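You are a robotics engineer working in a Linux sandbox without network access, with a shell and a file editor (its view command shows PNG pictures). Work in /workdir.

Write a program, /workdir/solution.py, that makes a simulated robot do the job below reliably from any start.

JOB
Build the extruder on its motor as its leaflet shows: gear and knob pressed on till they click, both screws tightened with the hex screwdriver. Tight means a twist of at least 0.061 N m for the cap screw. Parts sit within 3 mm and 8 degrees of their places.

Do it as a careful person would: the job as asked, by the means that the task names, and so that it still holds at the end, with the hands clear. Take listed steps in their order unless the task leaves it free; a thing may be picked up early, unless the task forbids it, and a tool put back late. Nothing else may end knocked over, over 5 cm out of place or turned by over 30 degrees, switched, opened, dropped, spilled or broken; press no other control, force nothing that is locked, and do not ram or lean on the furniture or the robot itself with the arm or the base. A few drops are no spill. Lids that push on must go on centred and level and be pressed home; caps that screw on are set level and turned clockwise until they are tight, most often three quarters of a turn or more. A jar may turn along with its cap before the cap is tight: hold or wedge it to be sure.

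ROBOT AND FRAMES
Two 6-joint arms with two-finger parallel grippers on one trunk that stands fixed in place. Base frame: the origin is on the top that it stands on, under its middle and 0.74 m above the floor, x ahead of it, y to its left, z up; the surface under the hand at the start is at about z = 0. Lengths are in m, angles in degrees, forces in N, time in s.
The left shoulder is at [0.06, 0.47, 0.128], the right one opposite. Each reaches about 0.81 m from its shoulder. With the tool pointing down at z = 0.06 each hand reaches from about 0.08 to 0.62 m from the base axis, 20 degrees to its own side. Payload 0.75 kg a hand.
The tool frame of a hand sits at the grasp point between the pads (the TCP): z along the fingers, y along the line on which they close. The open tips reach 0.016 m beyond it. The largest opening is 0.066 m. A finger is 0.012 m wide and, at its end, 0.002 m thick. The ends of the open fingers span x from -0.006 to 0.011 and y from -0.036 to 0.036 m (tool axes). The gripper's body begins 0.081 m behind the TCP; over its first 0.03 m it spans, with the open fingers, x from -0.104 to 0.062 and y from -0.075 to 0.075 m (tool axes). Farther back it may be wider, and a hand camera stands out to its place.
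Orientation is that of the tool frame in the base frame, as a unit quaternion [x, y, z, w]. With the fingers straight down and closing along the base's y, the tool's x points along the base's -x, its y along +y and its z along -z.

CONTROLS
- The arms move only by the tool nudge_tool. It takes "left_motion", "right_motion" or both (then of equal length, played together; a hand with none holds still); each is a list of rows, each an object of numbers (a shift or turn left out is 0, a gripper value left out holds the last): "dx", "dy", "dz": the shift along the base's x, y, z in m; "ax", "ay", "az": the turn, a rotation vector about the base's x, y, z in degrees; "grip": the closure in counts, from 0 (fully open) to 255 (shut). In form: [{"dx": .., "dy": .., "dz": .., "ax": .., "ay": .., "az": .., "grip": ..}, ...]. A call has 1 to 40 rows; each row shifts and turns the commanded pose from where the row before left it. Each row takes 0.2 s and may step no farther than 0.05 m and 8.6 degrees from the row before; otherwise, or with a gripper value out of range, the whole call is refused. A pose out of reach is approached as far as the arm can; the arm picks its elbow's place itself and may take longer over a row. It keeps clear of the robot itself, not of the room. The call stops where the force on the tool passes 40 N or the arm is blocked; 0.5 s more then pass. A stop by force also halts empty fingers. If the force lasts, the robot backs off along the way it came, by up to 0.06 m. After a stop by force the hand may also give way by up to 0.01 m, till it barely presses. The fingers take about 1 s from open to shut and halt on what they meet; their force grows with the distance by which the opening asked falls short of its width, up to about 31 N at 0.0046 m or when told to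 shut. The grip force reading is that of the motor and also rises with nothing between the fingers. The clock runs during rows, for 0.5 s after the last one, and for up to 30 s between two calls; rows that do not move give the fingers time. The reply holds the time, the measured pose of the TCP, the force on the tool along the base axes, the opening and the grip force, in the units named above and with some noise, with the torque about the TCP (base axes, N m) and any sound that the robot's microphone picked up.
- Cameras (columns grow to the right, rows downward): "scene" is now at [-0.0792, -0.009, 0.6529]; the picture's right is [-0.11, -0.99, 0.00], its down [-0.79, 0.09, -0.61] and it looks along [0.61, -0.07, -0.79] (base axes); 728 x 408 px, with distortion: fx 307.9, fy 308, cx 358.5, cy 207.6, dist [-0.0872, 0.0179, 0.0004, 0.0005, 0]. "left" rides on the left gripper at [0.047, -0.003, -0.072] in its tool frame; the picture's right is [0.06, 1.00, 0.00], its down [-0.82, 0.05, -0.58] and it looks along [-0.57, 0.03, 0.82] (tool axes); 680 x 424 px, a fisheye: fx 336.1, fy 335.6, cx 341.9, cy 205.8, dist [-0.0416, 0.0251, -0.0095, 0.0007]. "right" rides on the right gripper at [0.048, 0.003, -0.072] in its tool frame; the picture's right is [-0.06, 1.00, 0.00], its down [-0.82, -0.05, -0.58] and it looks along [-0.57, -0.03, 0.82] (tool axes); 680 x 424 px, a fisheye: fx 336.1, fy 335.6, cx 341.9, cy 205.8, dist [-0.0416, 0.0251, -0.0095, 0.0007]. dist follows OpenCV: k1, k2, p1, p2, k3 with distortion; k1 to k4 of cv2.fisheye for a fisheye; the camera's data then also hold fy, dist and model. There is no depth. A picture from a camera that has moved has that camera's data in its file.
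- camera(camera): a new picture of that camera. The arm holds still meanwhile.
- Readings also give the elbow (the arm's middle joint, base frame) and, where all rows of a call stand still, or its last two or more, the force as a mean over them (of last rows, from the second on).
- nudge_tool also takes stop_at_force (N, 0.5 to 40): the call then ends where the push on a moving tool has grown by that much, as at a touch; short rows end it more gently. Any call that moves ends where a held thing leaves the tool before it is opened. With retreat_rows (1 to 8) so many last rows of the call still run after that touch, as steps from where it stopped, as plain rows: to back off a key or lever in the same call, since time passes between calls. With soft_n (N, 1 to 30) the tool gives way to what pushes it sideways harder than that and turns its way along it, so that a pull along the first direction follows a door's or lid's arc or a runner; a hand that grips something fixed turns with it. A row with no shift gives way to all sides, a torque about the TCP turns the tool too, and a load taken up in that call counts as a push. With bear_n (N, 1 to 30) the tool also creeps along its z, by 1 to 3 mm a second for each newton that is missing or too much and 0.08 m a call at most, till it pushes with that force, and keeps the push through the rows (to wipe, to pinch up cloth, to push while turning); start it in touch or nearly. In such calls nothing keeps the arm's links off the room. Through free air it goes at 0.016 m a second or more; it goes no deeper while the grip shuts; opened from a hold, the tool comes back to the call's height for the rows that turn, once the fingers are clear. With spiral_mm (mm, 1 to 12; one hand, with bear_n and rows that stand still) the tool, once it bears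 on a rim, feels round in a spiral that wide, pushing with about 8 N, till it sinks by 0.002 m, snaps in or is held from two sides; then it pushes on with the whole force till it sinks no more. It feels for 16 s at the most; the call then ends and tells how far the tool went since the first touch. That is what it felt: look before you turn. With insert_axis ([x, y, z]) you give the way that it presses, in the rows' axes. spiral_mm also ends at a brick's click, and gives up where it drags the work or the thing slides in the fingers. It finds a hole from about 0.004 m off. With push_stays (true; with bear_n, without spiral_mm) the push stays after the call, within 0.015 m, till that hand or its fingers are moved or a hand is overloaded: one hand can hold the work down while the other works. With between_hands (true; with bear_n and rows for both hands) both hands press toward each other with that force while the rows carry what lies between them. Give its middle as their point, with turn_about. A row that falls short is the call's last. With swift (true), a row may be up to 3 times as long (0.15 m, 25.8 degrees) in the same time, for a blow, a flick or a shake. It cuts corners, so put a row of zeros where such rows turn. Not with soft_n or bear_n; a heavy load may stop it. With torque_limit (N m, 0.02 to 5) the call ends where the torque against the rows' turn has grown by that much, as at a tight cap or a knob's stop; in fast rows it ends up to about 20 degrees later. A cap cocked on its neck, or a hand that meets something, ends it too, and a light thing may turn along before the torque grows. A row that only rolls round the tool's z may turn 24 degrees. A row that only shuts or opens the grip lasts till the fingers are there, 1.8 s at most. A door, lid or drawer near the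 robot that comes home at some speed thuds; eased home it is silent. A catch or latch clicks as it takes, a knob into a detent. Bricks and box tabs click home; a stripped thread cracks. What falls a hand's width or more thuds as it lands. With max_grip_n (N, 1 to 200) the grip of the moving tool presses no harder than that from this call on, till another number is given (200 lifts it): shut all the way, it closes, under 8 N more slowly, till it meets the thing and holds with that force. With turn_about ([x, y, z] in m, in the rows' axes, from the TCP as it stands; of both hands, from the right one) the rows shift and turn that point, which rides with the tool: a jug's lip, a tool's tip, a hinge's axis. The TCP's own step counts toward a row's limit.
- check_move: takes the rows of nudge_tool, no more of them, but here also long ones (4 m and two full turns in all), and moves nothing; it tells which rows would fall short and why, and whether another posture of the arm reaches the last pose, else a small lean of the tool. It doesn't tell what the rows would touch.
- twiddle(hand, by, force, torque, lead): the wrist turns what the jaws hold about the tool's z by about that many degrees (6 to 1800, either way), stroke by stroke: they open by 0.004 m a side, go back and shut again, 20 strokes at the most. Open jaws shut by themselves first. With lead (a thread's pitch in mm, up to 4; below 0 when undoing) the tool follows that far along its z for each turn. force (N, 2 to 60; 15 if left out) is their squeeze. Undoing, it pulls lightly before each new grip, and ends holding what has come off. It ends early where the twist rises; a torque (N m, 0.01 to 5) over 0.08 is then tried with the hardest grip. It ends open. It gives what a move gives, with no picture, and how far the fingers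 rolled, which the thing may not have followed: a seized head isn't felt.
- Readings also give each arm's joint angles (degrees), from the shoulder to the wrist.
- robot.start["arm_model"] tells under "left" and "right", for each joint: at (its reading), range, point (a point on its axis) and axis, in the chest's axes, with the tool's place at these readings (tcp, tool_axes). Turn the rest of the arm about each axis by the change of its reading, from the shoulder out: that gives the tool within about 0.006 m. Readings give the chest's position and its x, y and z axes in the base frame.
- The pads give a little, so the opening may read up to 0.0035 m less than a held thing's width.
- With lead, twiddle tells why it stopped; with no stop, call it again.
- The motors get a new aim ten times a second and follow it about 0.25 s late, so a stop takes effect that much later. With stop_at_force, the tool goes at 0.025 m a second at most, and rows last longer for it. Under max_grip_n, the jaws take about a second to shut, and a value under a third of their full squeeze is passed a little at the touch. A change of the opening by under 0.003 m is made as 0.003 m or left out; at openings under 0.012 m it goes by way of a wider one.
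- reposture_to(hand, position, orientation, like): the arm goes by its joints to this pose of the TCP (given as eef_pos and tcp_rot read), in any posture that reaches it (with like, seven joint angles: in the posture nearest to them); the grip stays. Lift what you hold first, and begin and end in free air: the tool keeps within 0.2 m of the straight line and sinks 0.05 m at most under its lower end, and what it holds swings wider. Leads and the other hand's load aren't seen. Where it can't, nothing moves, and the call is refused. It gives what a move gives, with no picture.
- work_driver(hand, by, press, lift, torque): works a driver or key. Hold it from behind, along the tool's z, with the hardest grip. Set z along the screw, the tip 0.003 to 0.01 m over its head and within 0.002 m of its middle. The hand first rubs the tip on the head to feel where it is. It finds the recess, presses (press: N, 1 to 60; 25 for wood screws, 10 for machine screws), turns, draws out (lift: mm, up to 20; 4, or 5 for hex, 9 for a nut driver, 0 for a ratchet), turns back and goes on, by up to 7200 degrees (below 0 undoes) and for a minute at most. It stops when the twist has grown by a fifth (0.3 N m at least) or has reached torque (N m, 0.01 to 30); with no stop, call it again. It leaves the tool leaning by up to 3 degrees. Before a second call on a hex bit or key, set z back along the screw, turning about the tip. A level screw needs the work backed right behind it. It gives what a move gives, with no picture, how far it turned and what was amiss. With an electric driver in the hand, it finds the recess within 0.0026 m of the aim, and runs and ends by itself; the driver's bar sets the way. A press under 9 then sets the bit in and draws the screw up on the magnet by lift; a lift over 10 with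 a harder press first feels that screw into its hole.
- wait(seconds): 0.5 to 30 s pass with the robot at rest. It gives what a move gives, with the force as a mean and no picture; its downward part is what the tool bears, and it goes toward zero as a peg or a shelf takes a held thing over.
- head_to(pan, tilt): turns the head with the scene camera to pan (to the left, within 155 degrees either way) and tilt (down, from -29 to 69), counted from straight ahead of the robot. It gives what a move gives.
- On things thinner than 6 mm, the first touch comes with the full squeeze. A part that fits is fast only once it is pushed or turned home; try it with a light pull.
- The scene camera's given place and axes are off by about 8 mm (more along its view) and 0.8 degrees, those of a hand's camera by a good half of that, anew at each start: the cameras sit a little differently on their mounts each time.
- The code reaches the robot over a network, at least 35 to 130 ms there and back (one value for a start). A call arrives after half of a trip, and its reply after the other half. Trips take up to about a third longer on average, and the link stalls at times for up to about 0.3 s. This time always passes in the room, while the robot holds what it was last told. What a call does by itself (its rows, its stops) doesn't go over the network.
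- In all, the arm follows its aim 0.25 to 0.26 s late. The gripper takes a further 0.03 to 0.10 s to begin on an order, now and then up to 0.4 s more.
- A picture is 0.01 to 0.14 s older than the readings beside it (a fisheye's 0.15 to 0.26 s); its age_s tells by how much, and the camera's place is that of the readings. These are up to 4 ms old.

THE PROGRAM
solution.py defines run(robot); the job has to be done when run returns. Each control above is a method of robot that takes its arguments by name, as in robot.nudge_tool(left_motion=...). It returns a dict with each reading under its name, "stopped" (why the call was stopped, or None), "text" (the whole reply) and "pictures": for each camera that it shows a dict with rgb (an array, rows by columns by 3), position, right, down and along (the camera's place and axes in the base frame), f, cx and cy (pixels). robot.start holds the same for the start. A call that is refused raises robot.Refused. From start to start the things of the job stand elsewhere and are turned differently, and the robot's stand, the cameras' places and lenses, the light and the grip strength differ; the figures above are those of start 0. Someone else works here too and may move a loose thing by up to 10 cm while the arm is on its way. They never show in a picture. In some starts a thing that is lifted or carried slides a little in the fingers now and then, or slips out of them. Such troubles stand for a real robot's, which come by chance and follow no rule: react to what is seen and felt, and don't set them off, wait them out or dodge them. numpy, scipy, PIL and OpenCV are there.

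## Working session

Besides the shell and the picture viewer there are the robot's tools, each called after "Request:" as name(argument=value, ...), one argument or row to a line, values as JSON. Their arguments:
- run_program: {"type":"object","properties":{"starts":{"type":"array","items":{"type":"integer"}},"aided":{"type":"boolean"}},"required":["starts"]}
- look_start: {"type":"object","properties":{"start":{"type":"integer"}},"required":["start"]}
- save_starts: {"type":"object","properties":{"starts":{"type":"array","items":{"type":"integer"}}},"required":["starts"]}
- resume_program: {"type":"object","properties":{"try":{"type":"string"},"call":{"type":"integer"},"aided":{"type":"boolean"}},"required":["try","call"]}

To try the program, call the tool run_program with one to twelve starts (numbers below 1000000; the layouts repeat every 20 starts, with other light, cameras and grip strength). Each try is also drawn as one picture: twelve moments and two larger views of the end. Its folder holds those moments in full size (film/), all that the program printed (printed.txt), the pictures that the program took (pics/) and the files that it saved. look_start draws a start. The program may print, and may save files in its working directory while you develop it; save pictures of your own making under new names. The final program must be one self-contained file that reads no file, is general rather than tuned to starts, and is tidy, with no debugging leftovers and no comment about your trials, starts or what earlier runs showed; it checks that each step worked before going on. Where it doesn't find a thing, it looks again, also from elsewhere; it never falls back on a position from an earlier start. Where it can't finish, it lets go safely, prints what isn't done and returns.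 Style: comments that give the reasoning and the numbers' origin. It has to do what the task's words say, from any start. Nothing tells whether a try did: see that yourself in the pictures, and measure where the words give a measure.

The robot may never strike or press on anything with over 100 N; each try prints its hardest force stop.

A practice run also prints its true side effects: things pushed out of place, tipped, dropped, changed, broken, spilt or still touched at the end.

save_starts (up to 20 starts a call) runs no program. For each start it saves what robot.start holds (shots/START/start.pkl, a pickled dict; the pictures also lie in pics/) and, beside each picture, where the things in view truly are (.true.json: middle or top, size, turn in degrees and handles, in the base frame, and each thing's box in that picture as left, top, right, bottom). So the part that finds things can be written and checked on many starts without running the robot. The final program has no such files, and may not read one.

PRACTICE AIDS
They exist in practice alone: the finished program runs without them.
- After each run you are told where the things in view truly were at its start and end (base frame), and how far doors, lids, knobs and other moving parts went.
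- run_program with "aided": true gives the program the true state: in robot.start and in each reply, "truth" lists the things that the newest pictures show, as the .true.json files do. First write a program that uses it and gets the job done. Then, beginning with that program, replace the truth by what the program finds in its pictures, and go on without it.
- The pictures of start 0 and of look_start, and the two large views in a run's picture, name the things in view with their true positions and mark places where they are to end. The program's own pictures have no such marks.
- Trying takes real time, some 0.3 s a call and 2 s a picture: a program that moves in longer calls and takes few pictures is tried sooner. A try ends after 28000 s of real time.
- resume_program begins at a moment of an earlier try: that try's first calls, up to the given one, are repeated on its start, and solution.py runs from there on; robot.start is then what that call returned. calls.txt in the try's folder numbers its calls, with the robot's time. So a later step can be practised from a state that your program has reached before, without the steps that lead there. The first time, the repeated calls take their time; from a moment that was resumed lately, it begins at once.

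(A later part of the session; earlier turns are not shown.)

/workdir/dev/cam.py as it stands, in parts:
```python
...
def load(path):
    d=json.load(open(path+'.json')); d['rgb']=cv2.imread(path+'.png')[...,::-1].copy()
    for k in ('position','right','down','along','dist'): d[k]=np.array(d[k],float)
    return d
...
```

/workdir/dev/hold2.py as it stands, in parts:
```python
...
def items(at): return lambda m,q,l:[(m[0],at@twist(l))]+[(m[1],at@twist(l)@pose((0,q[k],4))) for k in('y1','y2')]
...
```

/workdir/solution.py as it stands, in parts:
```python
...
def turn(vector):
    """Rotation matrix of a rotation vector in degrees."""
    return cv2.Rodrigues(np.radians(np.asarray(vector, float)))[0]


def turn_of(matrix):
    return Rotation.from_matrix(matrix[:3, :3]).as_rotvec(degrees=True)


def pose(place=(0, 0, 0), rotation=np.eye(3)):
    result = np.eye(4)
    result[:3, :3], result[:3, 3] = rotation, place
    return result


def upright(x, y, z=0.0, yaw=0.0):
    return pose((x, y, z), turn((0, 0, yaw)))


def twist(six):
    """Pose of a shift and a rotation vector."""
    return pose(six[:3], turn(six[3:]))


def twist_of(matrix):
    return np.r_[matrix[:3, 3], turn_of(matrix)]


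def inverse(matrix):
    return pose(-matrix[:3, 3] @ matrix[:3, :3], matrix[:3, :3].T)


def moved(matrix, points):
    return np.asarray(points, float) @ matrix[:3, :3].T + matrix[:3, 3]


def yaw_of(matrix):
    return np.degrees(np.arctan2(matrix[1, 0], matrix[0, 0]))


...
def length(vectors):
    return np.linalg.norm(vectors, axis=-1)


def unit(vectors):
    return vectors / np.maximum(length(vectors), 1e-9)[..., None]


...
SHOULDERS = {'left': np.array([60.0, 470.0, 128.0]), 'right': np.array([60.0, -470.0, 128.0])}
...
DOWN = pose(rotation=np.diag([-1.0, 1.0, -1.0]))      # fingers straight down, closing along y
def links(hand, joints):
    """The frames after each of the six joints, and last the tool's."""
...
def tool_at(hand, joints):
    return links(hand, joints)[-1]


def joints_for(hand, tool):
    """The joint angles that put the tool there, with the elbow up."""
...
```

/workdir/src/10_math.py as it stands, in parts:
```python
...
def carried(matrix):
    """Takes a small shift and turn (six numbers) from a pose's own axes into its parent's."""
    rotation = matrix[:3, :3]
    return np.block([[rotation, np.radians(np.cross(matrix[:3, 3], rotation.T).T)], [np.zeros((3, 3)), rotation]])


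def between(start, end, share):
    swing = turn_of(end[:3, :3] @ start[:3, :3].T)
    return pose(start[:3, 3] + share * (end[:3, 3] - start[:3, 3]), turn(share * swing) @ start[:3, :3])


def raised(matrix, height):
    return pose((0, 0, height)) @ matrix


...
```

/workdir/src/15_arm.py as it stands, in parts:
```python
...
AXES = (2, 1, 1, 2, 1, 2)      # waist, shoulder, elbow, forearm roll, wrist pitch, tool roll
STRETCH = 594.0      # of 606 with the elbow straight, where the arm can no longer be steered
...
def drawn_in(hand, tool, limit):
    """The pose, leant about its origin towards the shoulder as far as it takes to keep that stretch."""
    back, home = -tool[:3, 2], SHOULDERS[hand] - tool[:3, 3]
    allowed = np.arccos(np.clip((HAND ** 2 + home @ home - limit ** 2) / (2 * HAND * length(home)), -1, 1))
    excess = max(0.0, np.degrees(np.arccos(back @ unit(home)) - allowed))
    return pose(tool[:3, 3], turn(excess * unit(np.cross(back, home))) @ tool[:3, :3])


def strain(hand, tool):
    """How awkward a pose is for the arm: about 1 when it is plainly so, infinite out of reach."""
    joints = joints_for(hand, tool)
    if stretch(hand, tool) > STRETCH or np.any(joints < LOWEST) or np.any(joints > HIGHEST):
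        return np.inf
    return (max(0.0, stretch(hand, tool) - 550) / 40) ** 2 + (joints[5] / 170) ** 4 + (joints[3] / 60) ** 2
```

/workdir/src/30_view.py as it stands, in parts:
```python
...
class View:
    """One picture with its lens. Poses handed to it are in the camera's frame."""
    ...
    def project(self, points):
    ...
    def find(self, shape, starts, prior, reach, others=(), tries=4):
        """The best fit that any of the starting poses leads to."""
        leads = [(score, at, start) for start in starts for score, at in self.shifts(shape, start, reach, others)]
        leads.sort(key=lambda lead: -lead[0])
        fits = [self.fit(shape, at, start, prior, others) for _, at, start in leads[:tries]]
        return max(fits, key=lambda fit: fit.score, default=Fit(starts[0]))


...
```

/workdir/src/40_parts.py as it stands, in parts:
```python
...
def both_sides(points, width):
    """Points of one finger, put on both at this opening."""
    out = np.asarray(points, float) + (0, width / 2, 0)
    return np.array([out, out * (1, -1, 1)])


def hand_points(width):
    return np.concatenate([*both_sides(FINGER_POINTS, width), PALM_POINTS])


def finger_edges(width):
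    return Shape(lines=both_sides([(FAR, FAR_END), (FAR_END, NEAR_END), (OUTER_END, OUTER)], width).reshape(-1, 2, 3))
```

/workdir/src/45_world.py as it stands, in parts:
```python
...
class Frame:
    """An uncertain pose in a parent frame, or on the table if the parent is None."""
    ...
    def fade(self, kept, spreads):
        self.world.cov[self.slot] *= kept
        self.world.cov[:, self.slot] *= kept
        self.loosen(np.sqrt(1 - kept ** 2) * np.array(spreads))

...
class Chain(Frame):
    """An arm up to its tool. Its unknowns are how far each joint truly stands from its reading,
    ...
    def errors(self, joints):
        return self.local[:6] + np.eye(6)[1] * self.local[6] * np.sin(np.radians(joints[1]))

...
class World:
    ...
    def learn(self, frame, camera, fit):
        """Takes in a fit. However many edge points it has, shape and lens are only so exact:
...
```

```bash
cd /workdir; cat > src/50_servo.py <<'E'


# ---------------------------------------------------------------------------------------------
# Moving an arm
# ---------------------------------------------------------------------------------------------

WOBBLE = (0.35, 0.35, 0.35, 0.12, 0.12, 0.12)      # what the joint errors leave unexplained, anew in each posture
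SLACK = np.array([0.2, 0.85, 0.5, 0.12, 0.15, 0.15])      # by friction a joint stays this far behind its command
OPEN = 66.0


class Arm:
    """One arm. Goals are true poses of a frame that rides on the hand; the joints are commanded
    past their goals by what friction holds them back, which is learnt as they move."""

    def __init__(self, robot, world, hand):
        self.robot, self.hand, self.load = robot, hand, None
        self.chain = Chain(world, hand)
        self.tool = Frame(world, self.chain, np.eye(4), WOBBLE)
        self.read(robot.start)
        mount = inverse(self.chain.at) @ View(robot.start['pictures'][hand]).told
        self.camera = Frame(world, self.tool, mount, (4, 4, 5, 0.4, 0.4, 0.4))
        self.tips = Frame(world, self.tool, TIPS, (1.2, 0.6, 1.2, 0.4, 0.4, 0.4))
        self.command, self.lead, self.slack, self.way = self.joints, np.zeros(6), SLACK, np.zeros(6)

    def read(self, reply):
        told = {key[len(self.hand) + 1:]: value for key, value in reply.items() if key.startswith(self.hand + '_')}
        self.joints = joints_for(self.hand, pose(1000 * np.array(told['eef_pos']), Rotation.from_quat(told['tcp_rot']).as_matrix()))
        self.width, self.force = 1000 * told['width'], np.array(told.get('mean force', told['wrist_force']))
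        kept = np.exp(-max(0.0, np.abs(self.joints - self.chain.joints).max() - 0.2) / 6)
        self.tool.local = twist(kept * twist_of(self.tool.local))
        self.tool.fade(kept, WOBBLE)
        self.chain.joints = self.joints
        return reply

    def send(self, commands, **options):
        """Runs through these joint commands, a row each where the limits of a row allow."""
        poses, rows = [tool_at(self.hand, self.command)], []
        for start, end in zip([self.command] + commands, commands):
            step = twist_of(inverse(poses[-1]) @ tool_at(self.hand, end))
            count = int(max(length(step[:3]) / 42, length(step[3:]) / 7.5)) + 1
            poses += [tool_at(self.hand, start + (end - start) * (i + 1) / count) for i in range(count)]
        for a, b in zip(poses, poses[1:]):
            values = np.r_[(b - a)[:3, 3] / 1000, turn_of(b[:3, :3] @ a[:3, :3].T)]
            rows.append(dict(zip(('dx', 'dy', 'dz', 'ax', 'ay', 'az'), values.tolist())))
        self.command = commands[-1]
        for first in range(0, len(rows), 40):
            reply = self.read(self.robot.nudge_tool(**{self.hand + '_motion': rows[first:first + 40]}, **options))
            if reply['stopped']:
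                # A stop leaves the command on the rows' line, as far along as the tool got.
                line = [between(a, b, s) for a, b in zip(poses, poses[1:]) for s in np.linspace(0, 1, 9)]
                here = tool_at(self.hand, self.joints)[:3, 3]
                self.command = joints_for(self.hand, min(line, key=lambda at: length(at[:3, 3] - here)))
                break
        return reply

    def follow(self, goals, free=True, **options):
        """Takes the joints through these readings. In free air, what they miss goes into the next command."""
        start, commands, way = self.joints, [], np.zeros(6)
        ahead, moving = self.command - start, np.ptp([start] + goals, axis=0) > 0.015
        for last, goal in zip([start] + goals, goals):
            way = np.where(moving & (np.abs(goal - last) > 0.002), np.sign(goal - last), way)
            before, ahead = ahead, np.where(way == 0, ahead, self.lead + way * self.slack)
            if not commands and np.abs(ahead - before).max() > 0.5:
                commands.append(start + 0.85 * ahead + 0.15 * before)      # so that all joints set off together
            commands.append(np.where(moving, goal, start) + ahead)
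        reply = self.send(commands, **options)
        if free and not reply['stopped']:
            miss, short = np.abs(way) * (goals[-1] - self.joints), np.abs(goals[-1] - start).max() < 4
            slack = np.clip(self.slack + 0.25 * way * miss * (way * self.way < 0) * short, 0.3 * SLACK, 1.5 * SLACK)
            self.lead, self.slack = self.lead + miss - way * (slack - self.slack), slack
            self.way = np.where(way == 0, self.way, way) * short
        return reply

    def joints_at(self, frame, goal):
        """The joint readings that put the frame there; a goal too far out is met with a lean."""
        joints = joints_for(self.hand, drawn_in(self.hand, goal @ inverse(frame.at) @ self.chain.at, STRETCH + 4))
        return joints - self.chain.errors(joints)

    def joints_near(self, frame, goal, used, weights):
        """The same for a goal close by, moving only some joints and minding only some directions."""
        grip, joints = inverse(self.chain.at) @ frame.at, self.joints.copy()
        for _ in range(3):
            frames = links(self.hand, joints + self.chain.errors(joints))
            now = frames[-1] @ grip
            slopes = np.array([carried(pose(-now[:3, 3]) @ frames[i])[:, 3 + AXES[i]] for i in used])
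            error = np.r_[(goal - now)[:3, 3], turn_of(goal[:3, :3] @ now[:3, :3].T)]
            joints[used] += np.linalg.lstsq((slopes * weights).T, error * weights, rcond=None)[0]
        return joints

    def line(self, frame, start, goal, step):
        """Joint readings along a straight line, slower at its ends."""
        gap = twist_of(inverse(start) @ goal)
        return [self.joints_at(frame, between(start, goal, s)) for s in eased(max(length(gap[:3]) / step, length(gap[3:]) / 5))]

    def move(self, frame, goal, step=10.0, **options):
        return self.follow(self.line(frame, frame.at, goal, step), **options)

    def rise(self, height, step=10.0):
        return self.move(self.tips, raised(self.tips.at, height), step, free=False)

    def trim(self, frame, goal, within):
        """Sets the frame sideways and in yaw with the wrist alone, whose joints have the least slack."""
        for _ in range(8):
            miss = np.r_[(goal - frame.at)[:2, 3], 0.5 * turn_of(goal[:3, :3] @ frame.at[:3, :3].T)[2]]
            if length(miss) < within:
                break
            self.follow([self.joints_near(frame, goal, [3, 4, 5], (1, 1, 0, 0, 0, 1))])

    def open_to(self, width):
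        counts = int(np.clip(round(255 * (1 - width / OPEN)), 0, 255))
        return self.read(self.robot.nudge_tool(**{self.hand + '_motion': [{'grip': counts}]}))

    def picture(self):
        """A picture from the hand at rest, with the fingers masked out."""
        self.read(self.robot.wait(seconds=0.5))      # a picture is a quarter of a second old
        view = View(self.robot.camera(camera=self.hand)['pictures'][self.hand])
        view.camera = self.camera
        return view

    def mask_fingers(self, view):
        outline = [FAR_END + 1.5 * (FAR - FAR_END), FAR_END, NEAR_END, OUTER_END, OUTER_END + 1.35 * (OUTER - OUTER_END)]
        path = np.concatenate([np.linspace(a, b, 8) for a, b in zip(outline, outline[1:])])
        hidden = np.zeros_like(view.free)
        for side, points in zip((1, -1), both_sides(path, self.width)):
            pixels = view.project(moved(inverse(self.camera.at) @ self.tips.at, points))
            beyond = [(view.centre[0] + side * 999, pixels[-1, 1]), (view.centre[0] + side * 999, 999), (pixels[0, 0], 999)]
            cv2.fillPoly(hidden, [np.round(np.r_[pixels, beyond]).astype(np.int32)], 1)
        view.free[cv2.dilate(hidden, np.ones((7, 7), np.uint8)) > 0] = 0


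def eased(rows):
    """Shares of a way of about so many rows, with a gentle start and end."""
    if rows < 1:
        return [1.0]
    count = int(rows) + 2
    speeds = np.minimum(np.minimum(np.arange(count) + 1, count - np.arange(count)), 2.5)
    return np.cumsum(speeds) / speeds.sum()
E
cat > src/60_cell.py <<'E'


# ---------------------------------------------------------------------------------------------
# The table: looking at things and getting about between them
# ---------------------------------------------------------------------------------------------

class Thing(Frame):
    """Something on the table. It counts as an obstacle while its place is known."""

    def __init__(self, world, name, shape, period=360, rest=0.0):
        super().__init__(world, None, np.eye(4), np.zeros(6))
        self.name, self.shape, self.period, self.rest, self.known = name, shape, period, rest, False

    def stand(self, x, y, yaw, spread, yaw_spread):
        self.put(None, upright(x, y, self.rest, yaw), (spread, spread, 0.05, 0.1, 0.1, yaw_spread))
        self.known = True


def hand_pose(point, yaw, lean):
    """Fingers down, then leant towards the hand's camera, which at yaw 0 is on the side of -x."""
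    return upright(*point, yaw) @ pose(rotation=turn((0, -lean, 0))) @ DOWN


class Cell:
    def __init__(self, robot):
        self.robot, self.world, self.things = robot, World(), []
        self.arms = [Arm(robot, self.world, hand) for hand in ('right', 'left')]

    def add(self, thing):
        self.things.append(thing)
        return thing

    # Looking

    def search(self, view, thing):
        """Fits the thing to the picture, trying as widely as its pose is in doubt."""
        into = inverse(view.camera.at)
        expected, shape = into @ thing.at, thing.shape
        middle = moved(expected, shape.middle)
        others = [(other.shape, into @ other.at) for other in self.things if other.known and other is not thing
                  and length(np.cross(moved(into @ other.at, other.shape.middle), unit(middle))) < other.shape.radius + shape.radius]
        doubt = self.world.doubt(thing, view.camera) + np.diag(np.square([0.2] * 3 + [0.2] * 3))
        about = carried(pose(-shape.middle))
        centred, sight = about @ doubt @ about.T, unit(middle) @ expected[:3, :3]
        scale, deep = view.focal[0] / length(middle), np.sqrt(sight @ centred[:3, :3] @ sight)
        reach = 2.5 * scale * np.sqrt(np.trace(centred[:3, :3]) - deep ** 2)
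        # The fit pulls in from some 3 pixels off, so the starts lie 6 pixels apart at the rim.
        step = 6 / (scale * shape.radius)
        yaws = spaced(min(2 * np.sqrt(doubt[5, 5]), thing.period / 2), np.degrees(step))
        depths = spaced(2 * deep, step * length(middle))
        if reach < 3 and len(yaws) == len(depths) == 1:
            return view.fit(shape, expected, expected, np.linalg.inv(doubt), others, (2, 1.5, 1, 1))
        starts = [pose(depth * unit(middle)) @ expected @ upright(*shape.middle, yaw) @ pose(-shape.middle)
                  for yaw in yaws for depth in depths]
        return view.find(shape, starts, np.linalg.inv(doubt), int(np.clip(reach, 6, 80)), others, 3 + min(len(starts) // 2, 5))

    def measure(self, view, thing, least=0.5):
        """Learns the thing's pose from the picture, if the picture bears it out."""
        fit = self.search(view, thing)
        seen = fit.score >= least and fit.count >= 25
        if seen:
            self.world.learn(thing, view.camera, fit)
        return seen

    def look(self, arm):
        view = arm.picture()
        arm.mask_fingers(view)
        return view

    # Keeping clear

    def clearance(self, points, but=()):
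        """How near the points come to any known thing that is not in a hand."""
        nearest = 50.0
        for thing in self.things:
            if thing.known and thing not in but and all(thing is not arm.load for arm in self.arms):
                local = moved(inverse(thing.at), points)
                near = local[length(local - thing.shape.middle) < thing.shape.radius + nearest]
                if len(near):
                    nearest = min(nearest, thing.shape.distance(near).min())
        return nearest

    def viewpoint(self, arm, point, distance, yaw=0.0, lean=0.0):
        """A free pose of the fingertips, so far from the point, in which the camera sees the point past
        them. The yaw wished for counts from the direction in which the arm reaches."""
        sight = unit(-(inverse(arm.tips.at) @ arm.camera.at)[:3, 3])
        away, options = np.asarray(point) - SHOULDERS[arm.hand], []
        for more_yaw, other_lean in product(range(-180, 180, 15), range(0, 70, 10)):
            tips = hand_pose(point, np.degrees(np.arctan2(away[1], away[0])) + yaw + more_yaw, other_lean) @ pose(-distance * sight)
            options.append((strain(arm.hand, tips @ inverse(TIPS)) + (more_yaw / 40) ** 2 + ((other_lean - lean) / 20) ** 2, tips))
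        for cost, tips in sorted(options, key=lambda option: option[0]):
            points = moved(tips, hand_points(OPEN))
            if cost < np.inf and min(self.clearance(points), points[:, 2].min()) > 22:
                return tips
        return None

    def travel(self, arm, frame, goal, lowest=45.0):
        """Up, across and down again, and no higher than it takes to clear everything, so that
        nothing could fall far."""
        start, points = frame.at, moved(inverse(arm.chain.at) @ arm.tips.at, hand_points(arm.width)[::3])
        if arm.load:
            points = np.r_[points, moved(inverse(arm.chain.at) @ arm.load.at, arm.load.shape.corners)]
        for height in np.arange(min(start[2, 3], goal[2, 3]), 330, 15):
            ends = [raised(at, max(0.0, height - at[2, 3])) for at in (start, goal)]
            first, last = (arm.joints_at(frame, at) for at in ends)
            gap = twist_of(inverse(ends[0]) @ ends[1])
            across = [first + s * (last - first) for s in eased(max(length(gap[:3]) / 28, np.abs(last - first).max() / 7))]
            swept = [moved(tool_at(arm.hand, joints + arm.chain.errors(joints)), points) for joints in [first] + across]
            if min(at[:, 2].min() for at in swept) > lowest and all(self.clearance(at) > 14 for at in swept):
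                break
        up, down = (arm.line(frame, a, b, 20) if length((a - b)[:3, 3]) > 1 else [] for a, b in ((start, ends[0]), (ends[1], goal)))
        return arm.follow(up + across + down)

    def park(self, arm):
        """High up at its own side, out of the other arm's way and the scene camera's."""
        goal = hand_pose((200, np.sign(SHOULDERS[arm.hand][1]) * 330, 290), 0, 0)
        if length((goal - arm.tips.at)[:3, 3]) > 40:
            self.travel(arm, arm.tips, goal, lowest=100)


def spaced(extent, step):
    """Values a step apart that come within half a step of anything up to that extent from zero."""
    count = int(round(extent / step))
    return np.arange(-count, count + 1) * step
E
cat > dev/wrap.py <<'E'


# ---- development wrapper ----
import pickle, sys, time
np.set_printoptions(precision=2, suppress=True, linewidth=200)
LOG, SHOTS, CLOCK = [], [], [0.0, 0, 0]
def note(*a):
    LOG.append(f'[{CLOCK[1]:3d} t{CLOCK[0]:.0f} p{CLOCK[2]}] ' + ' '.join(f'{x:.2f}' if isinstance(x, float) else str(x) for x in a))
class Rec:
    def __init__(s, robot): s.r, s.log = robot, []; s.start = robot.start; s.Refused = robot.Refused; s.truth = robot.start.get('truth')
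    def __getstate__(s): return {}
    def __getattr__(s, n):
        if n.startswith('__'): raise AttributeError(n)
        def f(**kw):
            r = getattr(s.r, n)(**kw); CLOCK[1] += 1; CLOCK[0] = r.get('time', CLOCK[0]); CLOCK[2] += n == 'camera'
            s.log.append((n, kw, {k: v for k, v in r.items() if k != 'pictures'}))
            if r.get('truth'): s.truth = r['truth']
            extra = [l for l in r.get('text', '').split('\n') if not l.startswith(('time', 'left', 'right', 'chest', 'head')) and l]
            if n != 'camera' and (extra or r.get('stopped')): note('  !', n, r.get('stopped'), '|', ' / '.join(extra)[:400])
            return r
        return f
_search = Cell.search
def search(self, view, thing):
    before = inverse(view.camera.at) @ thing.at
    fit = _search(self, view, thing)
    d = pose(rotation=thing.at[:3, :3]); off = twist_of(d @ inverse(before) @ fit.at @ inverse(d))
    note('   see', thing.name, fit.score, fit.count, off)
    SHOTS.append(dict(pic=CLOCK[2], name=thing.name, fit=fit.at, score=fit.score, before=before, camera=view.camera.at,
                      free=np.packbits(view.free), all={t.name: inverse(view.camera.at) @ t.at for t in self.things if t.known},
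                      held=[a.load.name for a in self.arms if a.load]))
    return fit
Cell.search = search
def finish(robot):
    open('log.txt', 'w').write('\n'.join(LOG) + '\n'); pickle.dump((robot.log, SHOTS), open('log.pkl', 'wb'))
E
cat > dev/exp2.py <<'E'

def truth_of(robot, name):
    return [t for t in robot.start['truth'] if t['name'] == name]
def run(robot):
    robot = Rec(robot)
    try: go(robot)
    finally: finish(robot)
def go(robot):
    cell = Cell(robot); W = cell.world
    d = 1000 * np.array(truth_of(robot, 'hex screwdriver')[0]['centre'])
    motor = cell.add(Thing(W, 'motor', MOTOR)); motor.stand(d[0] - 50, d[1] + 251, 0, 6, 2)
    driver = cell.add(Thing(W, 'driver', DRIVER)); driver.stand(d[0], d[1], 0, 6, 2)
    t = truth_of(robot, 'extruder leaflet')[0]
    leaf = cell.add(Thing(W, 'leaflet', LEAFLET)); leaf.stand(*moved(upright(*1000 * np.array(t['centre']), t['yaw'] + 90), (-96.5, 0, 0))[:2], t['yaw'] + 90, 6, 2)
    for arm in cell.arms: cell.park(arm)
    for arm in cell.arms:
        for distance, yaw, lean in ((130, 0, 0), (100, -70, 0), (100, 70, 0), (90, 0, 35), (110, -130, 10), (110, 130, 10), (200, 0, 20)):
            tips = cell.viewpoint(arm, moved(motor.at, (0, 0, 45)), distance + 25, yaw, lean)
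            cell.travel(arm, arm.tips, tips)
            note(arm.hand, 'view', tips[:3, 3], 'miss', twist_of(inverse(tips) @ arm.tips.at))
            view = arm.picture()
            at = inverse(arm.camera.at) @ arm.tips.at
            fit = view.find(finger_edges(arm.width), [at], np.linalg.inv(W.doubt(arm.tips, arm.camera) + 0.04 * np.eye(6)), 40)
            note('   fingers', fit.score, twist_of(inverse(at) @ fit.at))
            if fit.score > 0.75: W.learn(arm.tips, arm.camera, fit)
            arm.mask_fingers(view)
            cell.measure(view, motor, 0.55)
        note(arm.chain.local, twist_of(arm.tips.local), motor.at[:3, 3], yaw_of(motor.at))
        # servo trials in free air
        goal = hand_pose(moved(motor.at, (-70, 0, 110)), 0, 0)
        if strain(arm.hand, goal @ inverse(TIPS)) < 3:
            rng = np.random.default_rng(1)
            cell.travel(arm, arm.tips, raised(goal, 15))
            for k in range(16):
                g = pose((*rng.normal(size=2) * 0.7, 0)) @ goal
                arm.move(arm.tips, raised(goal, 18)); e0 = (arm.tips.at - raised(goal, 18))[:3, 3]
                arm.move(arm.tips, raised(g, 8), 4); e1 = (arm.tips.at - raised(g, 8))[:3, 3]
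                def sink(z):
                    if k % 2: arm.move(arm.tips, pose(raised(g, z)[:3, 3], arm.tips.at[:3, :3]), 3)
                    else:
                        q = arm.joints_near(arm.tips, raised(g, z), [1, 2], (1, 1, 1, 0, 0, 0))
                        arm.follow([arm.joints + s * (q - arm.joints) for s in (0.5, 1.0)])
                    return (arm.tips.at - raised(g, z))[:3, 3]
                n = CLOCK[1]; arm.trim(arm.tips, g, 0.4); e2 = sink(2); arm.trim(arm.tips, g, 0.2); n = CLOCK[1] - n - 1; e3 = (arm.tips.at - raised(g, 2))[:3, 3]
                e4 = sink(-2); e5 = sink(-6)
                note('servo', k % 2, e0, e1, e2, n, e3, e4, e5, arm.slack)
        cell.park(arm)
E
cat > dev/make.sh <<'E'
#!/bin/bash
cd /workdir; cat src/*.py > solution.py; for f in "$@"; do cat dev/$f.py >> solution.py; done; python3 -c "exec(open('solution.py').read())"
E
chmod +x dev/make.sh; dev/make.sh wrap exp2
```

```text
(no output)
```

Request:
run_program(
  starts=[0,6],
  aided=true,
)

```text
start 0: the program ran to its end; ended at 341 s after 305 calls; force stops 0; side effects: none; picture: runs/008_start0/film.png
truly, at the start (base frame, m): extruder body middle [0.194, 0.198, 0.011], turned 122.0 degrees; pivot bush middle [0.176, -0.125, 0.008], turned -98.0 degrees; tension lever middle [0.178, -0.06, 0.007], turned 172.0 degrees; idler bearing middle [0.347, -0.175, 0.004], turned 35.0 degrees; extruder cover middle [0.258, 0.056, 0.007], turned -93.0 degrees; pressure spring middle [0.293, -0.184, 0.005], turned 12.0 degrees; cap screw middle [0.345, -0.25, 0.022], turned 90.0 degrees; cap screw middle [0.345, -0.284, 0.022], turned 90.0 degrees; drive gear middle [0.194, 0.001, 0.007], turned -158.0 degrees; feed knob middle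 [0.307, -0.401, 0.007], turned 174.0 degrees; hex screwdriver middle [0.343, -0.331, 0.076], turned -90.0 degrees; extruder leaflet middle [0.508, 0.002, 0.133], turned -94.0 degrees; spent cartridge middle [0.292, 0.286, 0.028], turned -78.0 degrees; spring rest middle [0.245, -0.32, 0.003], turned -90.0 degrees; fan hood middle [0.39, 0.38, 0.02], turned -96.0 degrees; new cartridge middle [0.261, 0.383, 0.028], turned -155.0 degrees
truly, at the end (base frame, m): extruder body middle [0.194, 0.198, 0.011], turned 122.0 degrees; pivot bush middle [0.176, -0.125, 0.008], turned -98.0 degrees; tension lever middle [0.178, -0.06, 0.007], turned 172.0 degrees; idler bearing middle [0.347, -0.175, 0.004], turned 35.0 degrees; extruder cover middle [0.258, 0.056, 0.007], turned -93.0 degrees; pressure spring middle [0.293, -0.184, 0.005], turned 12.0 degrees; cap screw middle [0.345, -0.25, 0.022], turned 90.0 degrees; cap screw middle [0.345, -0.284, 0.022], turned 90.0 degrees; drive gear middle [0.194, 0.001, 0.007], turned -158.0 degrees; feed knob middle [0.307, -0.401, 0.007], turned 174.0 degrees; hex screwdriver middle [0.343, -0.331, 0.076], turned -90.0 degrees; new cartridge middle [0.261, 0.383, 0.028], turned -155.0 degrees; spent cartridge middle [0.292, 0.286, 0.028], turned -78.0 degrees; spring rest middle [0.245, -0.32, 0.003], turned -90.0 degrees; fan hood middle [0.39, 0.38, 0.02], turned -96.0 degrees; filter tub middle [0.28, 0.54, 0.033], turned -90.0 degrees

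start 6: the program ran to its end; ended at 595 s after 560 calls; force stops 0; side effects: none; picture: runs/008_start6/film.png
truly, at the start (base frame, m): extruder body middle [0.271, 0.151, 0.011], turned -93.0 degrees; pivot bush middle [0.21, -0.183, 0.008], turned -41.0 degrees; tension lever middle [0.137, 0.203, 0.007], turned 122.0 degrees; idler bearing middle [0.363, -0.08, 0.004], turned -64.0 degrees; extruder cover middle [0.468, 0.233, 0.007], turned 152.0 degrees; pressure spring middle [0.379, 0.034, 0.005], turned -168.0 degrees; cap screw middle [0.345, -0.15, 0.022], turned 90.0 degrees; cap screw middle [0.345, -0.184, 0.022], turned 90.0 degrees; drive gear middle [0.238, 0.009, 0.007], turned 7.0 degrees; feed knob middle [0.181, -0.059, 0.007], turned -99.0 degrees; hex screwdriver middle [0.343, -0.231, 0.076], turned -90.0 degrees; extruder leaflet middle [0.538, -0.104, 0.133], turned -92.0 degrees; spring rest middle [0.245, -0.22, 0.003], turned -90.0 degrees; spent cartridge middle [0.292, 0.385, 0.028], turned -78.0 degrees; new cartridge middle [0.261, 0.483, 0.028], turned -155.0 degrees; fan hood middle [0.39, 0.48, 0.02], turned -96.0 degrees
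truly, at the end (base frame, m): extruder body middle [0.271, 0.151, 0.011], turned -93.0 degrees; pivot bush middle [0.21, -0.183, 0.008], turned -41.0 degrees; tension lever middle [0.137, 0.203, 0.007], turned 122.0 degrees; idler bearing middle [0.363, -0.08, 0.004], turned -64.0 degrees; extruder cover middle [0.468, 0.233, 0.007], turned 152.0 degrees; pressure spring middle [0.379, 0.034, 0.005], turned -168.0 degrees; drive gear middle [0.238, 0.009, 0.007], turned 7.0 degrees; feed knob middle [0.181, -0.059, 0.007], turned -99.0 degrees; hex screwdriver middle [0.343, -0.231, 0.076], turned -90.0 degrees; spent cartridge middle [0.292, 0.385, 0.028], turned -78.0 degrees; new cartridge middle [0.261, 0.483, 0.028], turned -155.0 degrees; spring rest middle [0.245, -0.22, 0.003], turned -90.0 degrees; fan hood middle [0.39, 0.48, 0.02], turned -96.0 degrees; filter tub middle [0.28, 0.64, 0.033], turned -90.0 degrees
```

```bash
cd /workdir; head -62 runs/008_start6/log.txt | cut -c1-190
```

```text
[  3 t9 p0] right view [259.84 -42.6  182.87] miss [ 3.29  3.59 14.23 -0.59  1.8  -0.01]
[  5 t10 p1]    fingers 0.96 [-1.53 -2.58  6.26 -0.17  0.02  0.22]
[  5 t10 p1]    see motor 0.61 763 [  1.25 -15.69  -2.04  -2.59   0.35   0.9 ]
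[  6 t13 p1] right view [221.18  14.97 145.55] miss [-0.3   2.42 -0.92 -0.46 -1.21 -0.75]
[  8 t14 p2]    fingers 0.93 [-0.02 -0.01  0.05  0.01 -0.02  0.01]
[  8 t14 p2]    see motor 0.75 742 [-0.62 -0.45 -1.29 -0.22 -0.02  0.03]
[  9 t19 p2] right view [317.8  -29.21 156.9 ] miss [ 1.23 -1.16  1.38 -2.41  0.21  0.43]
[ 11 t20 p3]    fingers 0.96 [-0.02  0.03  0.06  0.01  0.02  0.03]
[ 11 t20 p3]    see motor 0.76 756 [0.4  0.34 1.05 0.05 0.16 0.08]
[ 12 t24 p3] right view [250.36 -61.18 108.67] miss [ 5.11  1.97 -9.53 -0.97 -1.56 -1.22]
[ 14 t25 p4]    fingers 0.95 [-0.   -0.02 -0.03 -0.    0.02 -0.01]
[ 14 t25 p4]    see motor 0.72 773 [ 0.93 -1.14  0.2   0.02 -0.51 -0.26]
[ 15 t28 p4] right view [217.21  36.6  153.61] miss [-2.09  3.05  8.38 -0.18 -3.41  2.39]
[ 17 t29 p5]    fingers 0.96 [-0.   -0.02  0.02 -0.05 -0.   -0.03]
[ 17 t29 p5]    see motor 0.75 777 [ 0.57  0.1  -0.    0.08 -0.22  0.06]
[ 18 t35 p5] right view [347.79 -38.46 153.62] miss [ 1.61 -1.5  -0.68 -2.36 -0.49  0.47]
[ 20 t36 p6]    fingers 0.92 [-0.01  0.02  0.05 -0.01  0.02  0.02]
[ 20 t36 p6]    see motor 0.81 702 [-0.36 -0.08  0.32 -0.1   0.05 -0.01]
[ 21 t40 p6] right view [ 216.97 -119.35  200.13] miss [ 3.51  1.23 -6.95 -0.94 -2.26 -1.  ]
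[ 23 t41 p7]    fingers 0.94 [-0.01 -0.02 -0.02 -0.06 -0.01 -0.03]
[ 23 t41 p7]    see motor 0.70 701 [-0.24  0.36  0.05 -0.   -0.05 -0.13]
[ 23 t41 p7] [ 0.32  0.16 -0.4   0.41 -2.24  0.92 -0.01] [ 3.46  0.51 14.79 -0.25  0.13  0.1 ] [296.26  22.92   0.  ] 0.30
[ 44 t63 p7] servo 0 [ 0.54 -0.33  0.22] [-2.04 -0.5  -2.76] [0.1  0.25 1.84] 15 [-0.41 -0.41  1.9 ] [0.49 1.   2.4 ] [-0.28 -1.03 -1.14] [0.2  0.85 0.23 0.13 0.22 0.16]
[ 58 t77 p7] servo 1 [-0.38 -0.08 -1.9 ] [1.89 2.3  4.84] [ 0.25 -0.17 -3.27] 9 [ 0.43 -0.33 -7.7 ] [ 0.39  0.6  -1.9 ] [0.02 0.07 2.24] [0.15 0.8  0.57 0.15 0.22 0.18]
[ 79 t96 p7] servo 0 [1.5  0.27 0.03] [-1.22 -0.3   0.14] [0.01 1.76 1.81] 16 [0.42 0.4  1.6 ] [-0.79  1.   -1.19] [-1.15  0.29 -3.21] [0.15 0.8  0.25 0.11 0.22 0.15]
[ 98 t114 p7] servo 1 [0.17 1.79 0.21] [0.28 1.58 3.85] [ 0.59 -0.55 -0.15] 14 [-0.22 -0.41 -4.65] [ 0.74  0.22 -0.94] [-0.68  0.53  1.31] [0.16 0.78 0.37 0.08 0.16 0.04]
[109 t125 p7] servo 0 [-0.99  1.74  0.01] [0.26 0.   1.32] [ 0.99 -0.2  -1.4 ] 6 [ 0.13  0.02 -2.3 ] [0.24 0.25 1.62] [-0.26 -2.   -3.48] [0.21 0.75 0.15 0.11 0.09 0.17]
[130 t146 p7] servo 1 [-1.31 -0.15 -1.77] [1.07 0.78 5.27] [-0.94 -1.05 -1.25] 16 [-0.72 -1.75 -0.48] [0.84 2.77 2.03] [-0.07  0.12 -1.52] [0.18 0.87 0.53 0.09 0.08 0.21]
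[146 t161 p7] servo 0 [ 0.34  0.47 -1.6 ] [-0.23 -0.83  1.2 ] [ 0.55  1.91 -0.54] 11 [-1.36 -0.73 -0.35] [-1.36 -0.73  3.65] [-0.93  0.26 -2.18] [0.18 0.87 0.45 0.14 0.04 0.06]
[165 t180 p7] servo 1 [1.87 1.99 2.61] [ 0.73 -2.23 -2.  ] [ 0.48 -0.24 -2.78] 14 [ 0.02  0.05 -6.33] [-0.3   0.43  1.27] [0.13 1.52 2.72] [0.18 0.91 0.28 0.15 0.08 0.17]
[186 t199 p7] servo 0 [-1.22  0.77 -2.86] [-0.34 -0.34  1.05] [-0.94  0.62 -2.92] 16 [ 1.28  0.47 -3.77] [1.08 0.03 0.21] [ 0.64 -2.31 -0.17] [0.18 0.96 0.34 0.16 0.18 0.04]
[202 t216 p7] servo 1 [1.67 1.87 1.29] [1.34 1.68 3.74] [ 0.76 -1.95 -3.06] 11 [ 0.5  -0.54 -9.36] [-2.29  0.01 -0.97] [ 0.12  0.11 -1.83] [0.14 0.99 0.41 0.07 0.22 0.04]
[215 t229 p7] servo 0 [0.28 0.51 4.63] [-0.06 -0.29 -1.98] [0.24 0.25 1.18] 8 [-0.98 -0.17  0.34] [-0.84  0.07 -0.85] [-0.32  1.11  2.66] [0.14 0.87 0.3  0.09 0.07 0.1 ]
[228 t243 p7] servo 1 [ 0.15 -0.88 -1.66] [ 0.47 -0.44  2.72] [-0.52 -2.97 -4.42] 8 [-0.    0.08 -8.94] [0.41 2.46 2.37] [1.2  0.1  0.63] [0.14 0.94 0.28 0.12 0.11 0.11]
[243 t258 p7] servo 0 [-0.37 -0.72 -4.23] [1.08 0.62 4.54] [-0.05 -0.86 -1.68] 10 [ 0.47  0.16 -4.02] [ 0.05 -1.33  0.43] [ 0.41  0.1  -2.63] [0.14 0.99 0.6  0.1  0.16 0.16]
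[261 t276 p7] servo 1 [0.34 1.87 2.19] [ 0.19 -1.79  1.14] [ 0.61 -0.34 -5.81] 13 [ 0.    0.19 -9.73] [1.81 2.25 5.21] [0.32 1.15 1.65] [0.15 1.01 0.27 0.15 0.11 0.05]
[271 t286 p7] servo 0 [ 0.57 -0.79 -6.42] [-0.15  0.3   6.27] [-2.06  0.44 -5.46] 5 [ 0.19  0.06 -8.43] [-0.4  -0.92  0.85] [-0.61 -1.13  1.47] [0.15 0.95 0.34 0.1  0.19 0.06]
[289 t304 p7] servo 1 [-0.51  0.95 -1.58] [0.11 0.83 1.85] [ 0.26 -0.95 -4.51] 13 [ 0.48 -0.93 -8.05] [ 1.47  1.65 -0.8 ] [-0.43 -0.59  4.95] [0.15 0.95 0.45 0.09 0.22 0.22]
[291 t311 p7] left view [259.35  80.93 183.96] miss [ 1.71 -2.23 12.36  0.45  1.2  -0.4 ]
[293 t313 p8]    fingers 0.63 [-0.97  2.93 -2.7  -0.21  0.12 -0.73]
[293 t313 p8]    see motor 0.70 762 [-2.48  6.95  7.77  1.65  0.25 -2.13]
[294 t316 p8] left view [335.25  68.46 155.03] miss [ 2.8   1.64  0.63  1.41 -0.11  0.05]
[296 t318 p9]    fingers 0.92 [ 2.05  4.53 -2.99  0.1   0.03  0.03]
[296 t318 p9]    see motor 0.76 713 [ 0.77  0.78 -0.51  0.08 -0.07  0.05]
[297 t323 p9] left view [241.9    2.82 154.89] miss [ 0.76 -2.36 -1.09  1.3  -1.08  0.1 ]
[299 t324 p10]    fingers 0.93 [ 0.    0.02  0.   -0.01 -0.04  0.01]
[299 t324 p10]    see motor 0.74 779 [-0.11  0.28 -0.26  0.21  0.08  0.01]
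[300 t328 p10] left view [244.1  102.77 105.64] miss [ 1.57  0.87 -5.61  0.32 -0.06 -0.45]
[302 t329 p11]    fingers 0.96 [ 0.01  0.02 -0.05  0.03 -0.02  0.03]
[302 t329 p11]    see motor 0.75 750 [ 0.48  2.18 -0.71  0.02 -0.26  0.17]
[303 t333 p11] left view [355.31  52.08 163.71] miss [ 1.2   2.08  8.35  1.41 -0.36 -0.6 ]
[305 t334 p12]    fingers 0.92 [ 0.   -0.    0.02 -0.01  0.01 -0.01]
[305 t334 p12]    see motor 0.76 703 [ 0.08  0.33  0.27  0.18  0.18 -0.01]
[306 t342 p12] left view [227.35 -21.98 150.93] miss [ 1.16 -1.61 -0.22  1.3  -1.12  0.65]
[308 t343 p13]    fingers 0.93 [-0.01  0.   -0.   -0.01 -0.01  0.  ]
[308 t343 p13]    see motor 0.73 796 [-0.17 -0.01 -0.2   0.12 -0.05 -0.03]
[309 t347 p13] left view [203.42 159.24 194.88] miss [-5.16 -0.81 -6.72  0.91 -2.28 -0.92]
[311 t348 p14]    fingers 0.95 [-0.    0.01 -0.    0.02 -0.    0.01]
[311 t348 p14]    see motor 0.74 694 [-0.17  0.02 -0.29  0.12 -0.1  -0.04]
[311 t348 p14] [ 0.64 -0.13  0.21 -0.35 -1.53 -1.37  0.04] [ 3.75  0.21 14.84  0.17  0.03  0.04] [298.94  21.3    0.01] 0.24
[327 t366 p14] servo 0 [ 2.97 -0.59  1.36] [-2.58 -0.09  1.44] [ 0.32 -0.89 -2.43] 10 [-0.1   0.26 -4.08] [ 0.41 -0.24  0.02] [-0.91  2.16 -1.72] [0.17 0.78 0.3  0.04 0.12 0.1 ]
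[340 t379 p14] servo 1 [ 2.48  0.07 -2.14] [0.01 0.36 3.21] [-0.42  0.7  -2.29] 8 [ 0.29 -0.04 -6.09] [-0.35  0.68  0.3 ] [-0.7   0.15 -0.3 ] [0.13 0.95 0.18 0.16 0.04 0.17]
```

```bash
cd /workdir/dev; cat > raw.py <<'E'
from lib import *
def reading(r,h): return pose(1000*np.array(r[h+'_eef_pos']),Rotation.from_quat(r[h+'_tcp_rot']).as_matrix())
log,_=pickle.load(open('../runs/008_start6/log.pkl','rb')); h='right'
st=pickle.load(open('../shots/6/start.pkl','rb')); cmd=reading(st,h); lc=lq=joints_for(h,cmd); lT=cmd
for i,(n,kw,r) in enumerate(log[:62]):
    if n=='camera': continue
    k=0; c0=cmd
    for w in kw.get(h+'_motion',[]):
        cmd=pose(cmd[:3,3]+1000*np.array([w['dx'],w['dy'],w['dz']]),turn([w['ax'],w['ay'],w['az']])@cmd[:3,:3]); k+=1
    c=joints_for(h,cmd); T=reading(r,h); q=joints_for(h,T)
    if i>20: print(i,k,'dc',c-lc,'dq',q-lq,'c-q',c-q,'cart',(cmd-T)[:3,3].round(1))
    lc,lq=c,q
E
python3 raw.py
```

```text
21 0 dc [0. 0. 0. 0. 0. 0.] dq [ 0.   -0.03  0.06 -0.03 -0.03  0.17] c-q [ 0.84 -0.55  1.35 -1.7  -1.71  1.26] cart [-0.3 -0.3 -3. ]
23 13 dc [  5.09  47.78 -52.62  -0.32  28.39  70.54] dq [  5.96  46.04 -49.44  -2.31  25.81  71.86] c-q [-0.03  1.19 -1.83  0.3   0.88 -0.06] cart [ 0.4  3.7 -1.3]
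24 4 dc [-1.27  0.07 -2.82  2.28  2.92 -1.81] dq [-0.93  0.17 -3.04  2.01  3.18 -1.23] c-q [-0.37  1.09 -1.61  0.56  0.62 -0.64] cart [ 2.4  2.9 -1.5]
25 5 dc [ 0.45  0.08  2.81  0.02 -2.33 -0.28] dq [ 0.04  0.13  2.27  0.53 -2.2  -0.4 ] c-q [ 0.05  1.04 -1.06  0.05  0.49 -0.53] cart [ 0.1  2.2 -3.8]
26 1 dc [ 0.    0.    0.   -0.71 -0.3   0.4 ] dq [ 0.03  0.07  0.21 -0.47 -0.32 -0.19] c-q [ 0.02  0.97 -1.26 -0.19  0.51  0.06] cart [ 1.4  2.5 -2.2]
27 1 dc [ 0.    0.    0.   -0.08 -0.2   0.33] dq [-0.04 -0.01  0.29 -0.38 -0.54  0.54] c-q [ 0.06  0.98 -1.56  0.11  0.85 -0.15] cart [ 0.   2.9 -0.7]
28 1 dc [ 0.    0.    0.    0.65  0.25 -0.71] dq [ 0.07  0.03 -0.05  0.42  0.17 -0.4 ] c-q [-0.01  0.95 -1.51  0.34  0.94 -0.46] cart [-0.3  2.5 -0.7]
29 1 dc [ 0.    0.    0.   -0.41 -0.23  0.59] dq [-0.02 -0.07  0.05 -0.18  0.2   0.21] c-q [ 0.02  1.02 -1.56  0.11  0.51 -0.07] cart [ 0.8  3.9 -1.1]
30 1 dc [ 0.    0.    0.    0.29 -0.33 -0.4 ] dq [-0.02 -0.04  0.07  0.03 -0.13 -0.13] c-q [ 0.03  1.06 -1.62  0.36  0.32 -0.34] cart [ 0.1  5.1 -1.2]
31 1 dc [ 0.    0.    0.    0.06 -0.26  0.42] dq [-0.01  0.15 -0.26  0.08 -0.47 -0.01] c-q [ 0.05  0.91 -1.36  0.34  0.52  0.09] cart [-0.5  3.5 -1.1]
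32 1 dc [0.   0.   0.   0.   0.76 0.09] dq [ 0.   -0.06  0.12 -0.04  0.41  0.12] c-q [ 0.04  0.96 -1.48  0.38  0.87  0.06] cart [-0.8  2.8 -1. ]
33 2 dc [ 0.    0.15 -0.42  0.    0.    0.  ] dq [ 0.    0.01 -0.31  0.04  0.19  0.  ] c-q [ 0.04  1.1  -1.59  0.35  0.68  0.06] cart [-0.3  3.7 -1.7]
34 1 dc [ 0.   -0.    0.   -0.    0.26 -0.4 ] dq [ 0.    0.02 -0.04  0.    0.02  0.  ] c-q [ 0.04  1.07 -1.54  0.35  0.92 -0.34] cart [-0.6  2.8 -1.7]
35 1 dc [ 0.   -0.    0.   -0.    0.1  -0.02] dq [ 0.01 -0.03  0.08  0.   -0.04  0.01] c-q [ 0.03  1.11 -1.62  0.35  1.06 -0.36] cart [-0.7  2.6 -1.5]
36 1 dc [ 0.    0.    0.   -0.27  0.06 -0.02] dq [0. 0. 0. 0. 0. 0.] c-q [ 0.03  1.11 -1.62  0.08  1.13 -0.38] cart [ 0.2  2.  -1.5]
37 1 dc [ 0.    0.   -0.   -0.02  0.06 -0.02] dq [ 0.05  0.07 -0.08 -0.13  0.69 -0.18] c-q [-0.02  1.04 -1.54  0.18  0.5  -0.22] cart [ 0.9  3.8 -1.4]
38 1 dc [ 0.   -0.    0.   -0.02 -0.87  0.6 ] dq [-0.   -0.05  0.14  0.02 -0.81  0.35] c-q [-0.02  1.09 -1.68  0.14  0.44  0.04] cart [ 1.2  4.4 -1.2]
39 1 dc [ 0.    0.    0.   -0.03  0.3  -0.45] dq [-0.03  0.03 -0.05  0.07 -0.19 -0.15] c-q [ 0.01  1.06 -1.63  0.03  0.93 -0.27] cart [ 0.7  2.6 -1.1]
40 1 dc [ 0.    0.    0.   -0.03  0.36 -0.02] dq [ 0.03 -0.03  0.08 -0.04  0.42  0.03] c-q [-0.02  1.09 -1.71  0.04  0.88 -0.32] cart [ 1.1  3.  -1. ]
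41 1 dc [ 0.    0.    0.   -0.07 -0.48 -0.02] dq [ 0.   -0.01 -0.14 -0.    0.15 -0.  ] c-q [-0.02  1.09 -1.57 -0.03  0.25 -0.33] cart [ 1.8  4.5 -1.8]
42 2 dc [ 0.    0.76 -0.21  0.    0.   -0.  ] dq [-0.04  0.46 -0.13 -0.   -0.33 -0.04] c-q [ 0.02  1.4  -1.64 -0.02  0.58 -0.29] cart [ 1.2  3.7 -4.2]
43 3 dc [ 0.    0.58  0.88 -0.   -0.    0.  ] dq [ 0.    0.49  0.6   0.02 -0.1   0.01] c-q [ 0.02  1.48 -1.36 -0.04  0.68 -0.3 ] cart [ 0.8  2.3 -6.3]
44 5 dc [ 0.   -2.97 -3.07  0.32  2.66 -0.08] dq [ 0.05 -1.08 -2.58 -0.01  2.67  0.02] c-q [-0.03 -0.41 -1.85  0.29  0.67 -0.39] cart [ 0.6  3.8 13.2]
45 4 dc [-0.44 -0.39  2.7   0.06 -2.52 -0.11] dq [-0.24 -0.36  1.24  0.08 -1.83 -0.22] c-q [-0.24 -0.44 -0.4   0.27 -0.02 -0.28] cart [1.6 0.9 6. ]
46 1 dc [ 0.    0.    0.    0.28  1.2  -0.02] dq [-0.03  0.07  0.12  0.41  0.69 -0.15] c-q [-0.2  -0.51 -0.52  0.14  0.49 -0.15] cart [ 1.3 -0.4  7.2]
47 6 dc [-0.06  2.    1.72  0.   -2.19 -0.03] dq [-0.04  0.26  2.01 -0.04 -2.17  0.08] c-q [-0.22  1.23 -0.81  0.18  0.46 -0.26] cart [ 1.7  0.7 -6.8]
48 1 dc [ 0.    0.    0.    0.04 -0.02 -0.04] dq [-0.05 -0.1   0.39  0.1  -0.25 -0.06] c-q [-0.17  1.33 -1.2   0.11  0.69 -0.24] cart [ 1.7  1.5 -5.7]
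49 1 dc [ 0.    0.    0.    0.1  -0.18 -0.04] dq [ 0.01 -0.03  0.09  0.   -0.06  0.01] c-q [-0.17  1.36 -1.29  0.22  0.57 -0.29] cart [ 1.7  2.3 -5.6]
50 1 dc [ 0.    0.    0.    0.09 -0.22 -0.04] dq [ 0.02  0.13 -0.06  0.   -0.07  0.02] c-q [-0.19  1.23 -1.23  0.3   0.43 -0.35] cart [ 1.6  2.6 -4.7]
51 1 dc [ 0.    0.    0.    0.04 -0.09 -0.04] dq [ 0.02 -0.01  0.06 -0.07 -0.19  0.02] c-q [-0.21  1.24 -1.29  0.41  0.53 -0.42] cart [ 1.4  2.5 -4.5]
52 1 dc [ 0.    0.   -0.    0.06  0.28 -0.04] dq [-0.01 -0.    0.16 -0.   -0.15 -0.01] c-q [-0.2   1.24 -1.44  0.47  0.96 -0.45] cart [ 0.8  1.8 -3.7]
53 1 dc [ 0.    0.    0.    0.09  0.02 -0.04] dq [ 0.    0.17 -0.17  0.42  0.51 -0.01] c-q [-0.2   1.07 -1.27  0.14  0.47 -0.48] cart [ 2.2  2.4 -3.1]
54 1 dc [ 0.    0.    0.   -0.62 -0.66 -0.03] dq [-0.01  0.1  -0.04 -0.33 -0.17 -0.11] c-q [-0.19  0.97 -1.23 -0.15 -0.02 -0.39] cart [ 3.7  3.6 -2.5]
55 1 dc [ 0.    0.    0.   -0.   -0.12  0.39] dq [-0.01  0.03 -0.07 -0.11  0.   -0.  ] c-q [-0.19  0.94 -1.16 -0.04 -0.14 -0.  ] cart [ 3.3  3.8 -2.6]
56 4 dc [ 0.37 -0.   -1.31 -0.    1.11  0.06] dq [ 0.15 -0.02 -0.31 -0.28  0.11  0.16] c-q [ 0.03  0.96 -2.15  0.23  0.86 -0.1 ] cart [0.6 5.  2.4]
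57 2 dc [ 0.02 -1.61  1.81  0.   -0.96  0.02] dq [ 0.03 -0.41  0.68 -0.03 -0.53  0.04] c-q [ 0.02 -0.24 -1.02  0.26  0.43 -0.12] cart [-0.2  2.6  7.4]
58 5 dc [ 0.1   1.58 -5.25 -0.52  4.51  0.18] dq [ 0.04  0.13 -4.39 -0.32  4.15 -0.  ] c-q [ 0.08  1.2  -1.88  0.06  0.79  0.06] cart [ 0.4  4.  -1.1]
59 5 dc [ 0.   -0.01  3.07  0.5  -2.32  0.13] dq [ 0.07 -0.12  2.1   0.33 -1.86  0.21] c-q [ 0.01  1.31 -0.91  0.23  0.33 -0.02] cart [-0.1  2.3 -7.1]
60 1 dc [ 0.    0.    0.   -0.57 -0.18  0.  ] dq [-0.02  0.1  -0.07 -0.29 -0.26 -0.02] c-q [ 0.03  1.21 -0.84 -0.06  0.41 -0.  ] cart [ 0.5  1.5 -6.5]
61 1 dc [0.   0.   0.   0.34 0.58 0.  ] dq [ 0.03  0.12  0.08 -0.12  0.49  0.03] c-q [-0.    1.09 -0.91  0.41  0.51 -0.03] cart [-0.8  1.9 -5. ]
```

```bash
cd /workdir; cat > dev/exp3.py <<'E'

def run(robot):
    robot = Rec(robot)
    try: go(robot)
    finally: finish(robot)
def go(robot):
    cell = Cell(robot); arm = cell.arms[0]; cell.park(cell.arms[1])
    goal = hand_pose((300, -80, 150), 0, 0)
    arm.move(arm.tips, goal); robot.wait(seconds=1.0)
    def N(tag, rows, **kw):
        r = robot.nudge_tool(right_motion=rows, **kw); robot.log[-1][1]['tag'] = tag; arm.read(r)
    for i in range(12): N('zero1', [{'dx': 0.0}])
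    for i in range(8): N('zero5', [{'dx': 0.0}] * 5)
    for i in range(6): robot.wait(seconds=0.5); robot.log[-1][1]['tag'] = 'wait'
    for s in (1, -1):
        for i in range(30): N('x', [{'dx': s * 0.0002}])
    for s in (1, -1):
        for i in range(30): N('z', [{'dz': s * -0.0005}])
    for s in (1, -1):
        for i in range(20): N('ay', [{'ay': s * 0.1}])
    for i in range(12): N('wig', [{'az': 2.0}, {'az': -2.0}])
    for s in (1, -1):
        for i in range(10): N('zstop', [{'dz': s * -0.002}], stop_at_force=15)
    for i in range(10): N('soft', [{'dz': -0.002}], soft_n=5)
    for i in range(10): N('up', [{'dz': 0.002}])
    for i in range(5): N('bear', [{'dz': 0.0}] * 2, bear_n=3)
E
dev/make.sh wrap exp3
```

```text
(no output)
```

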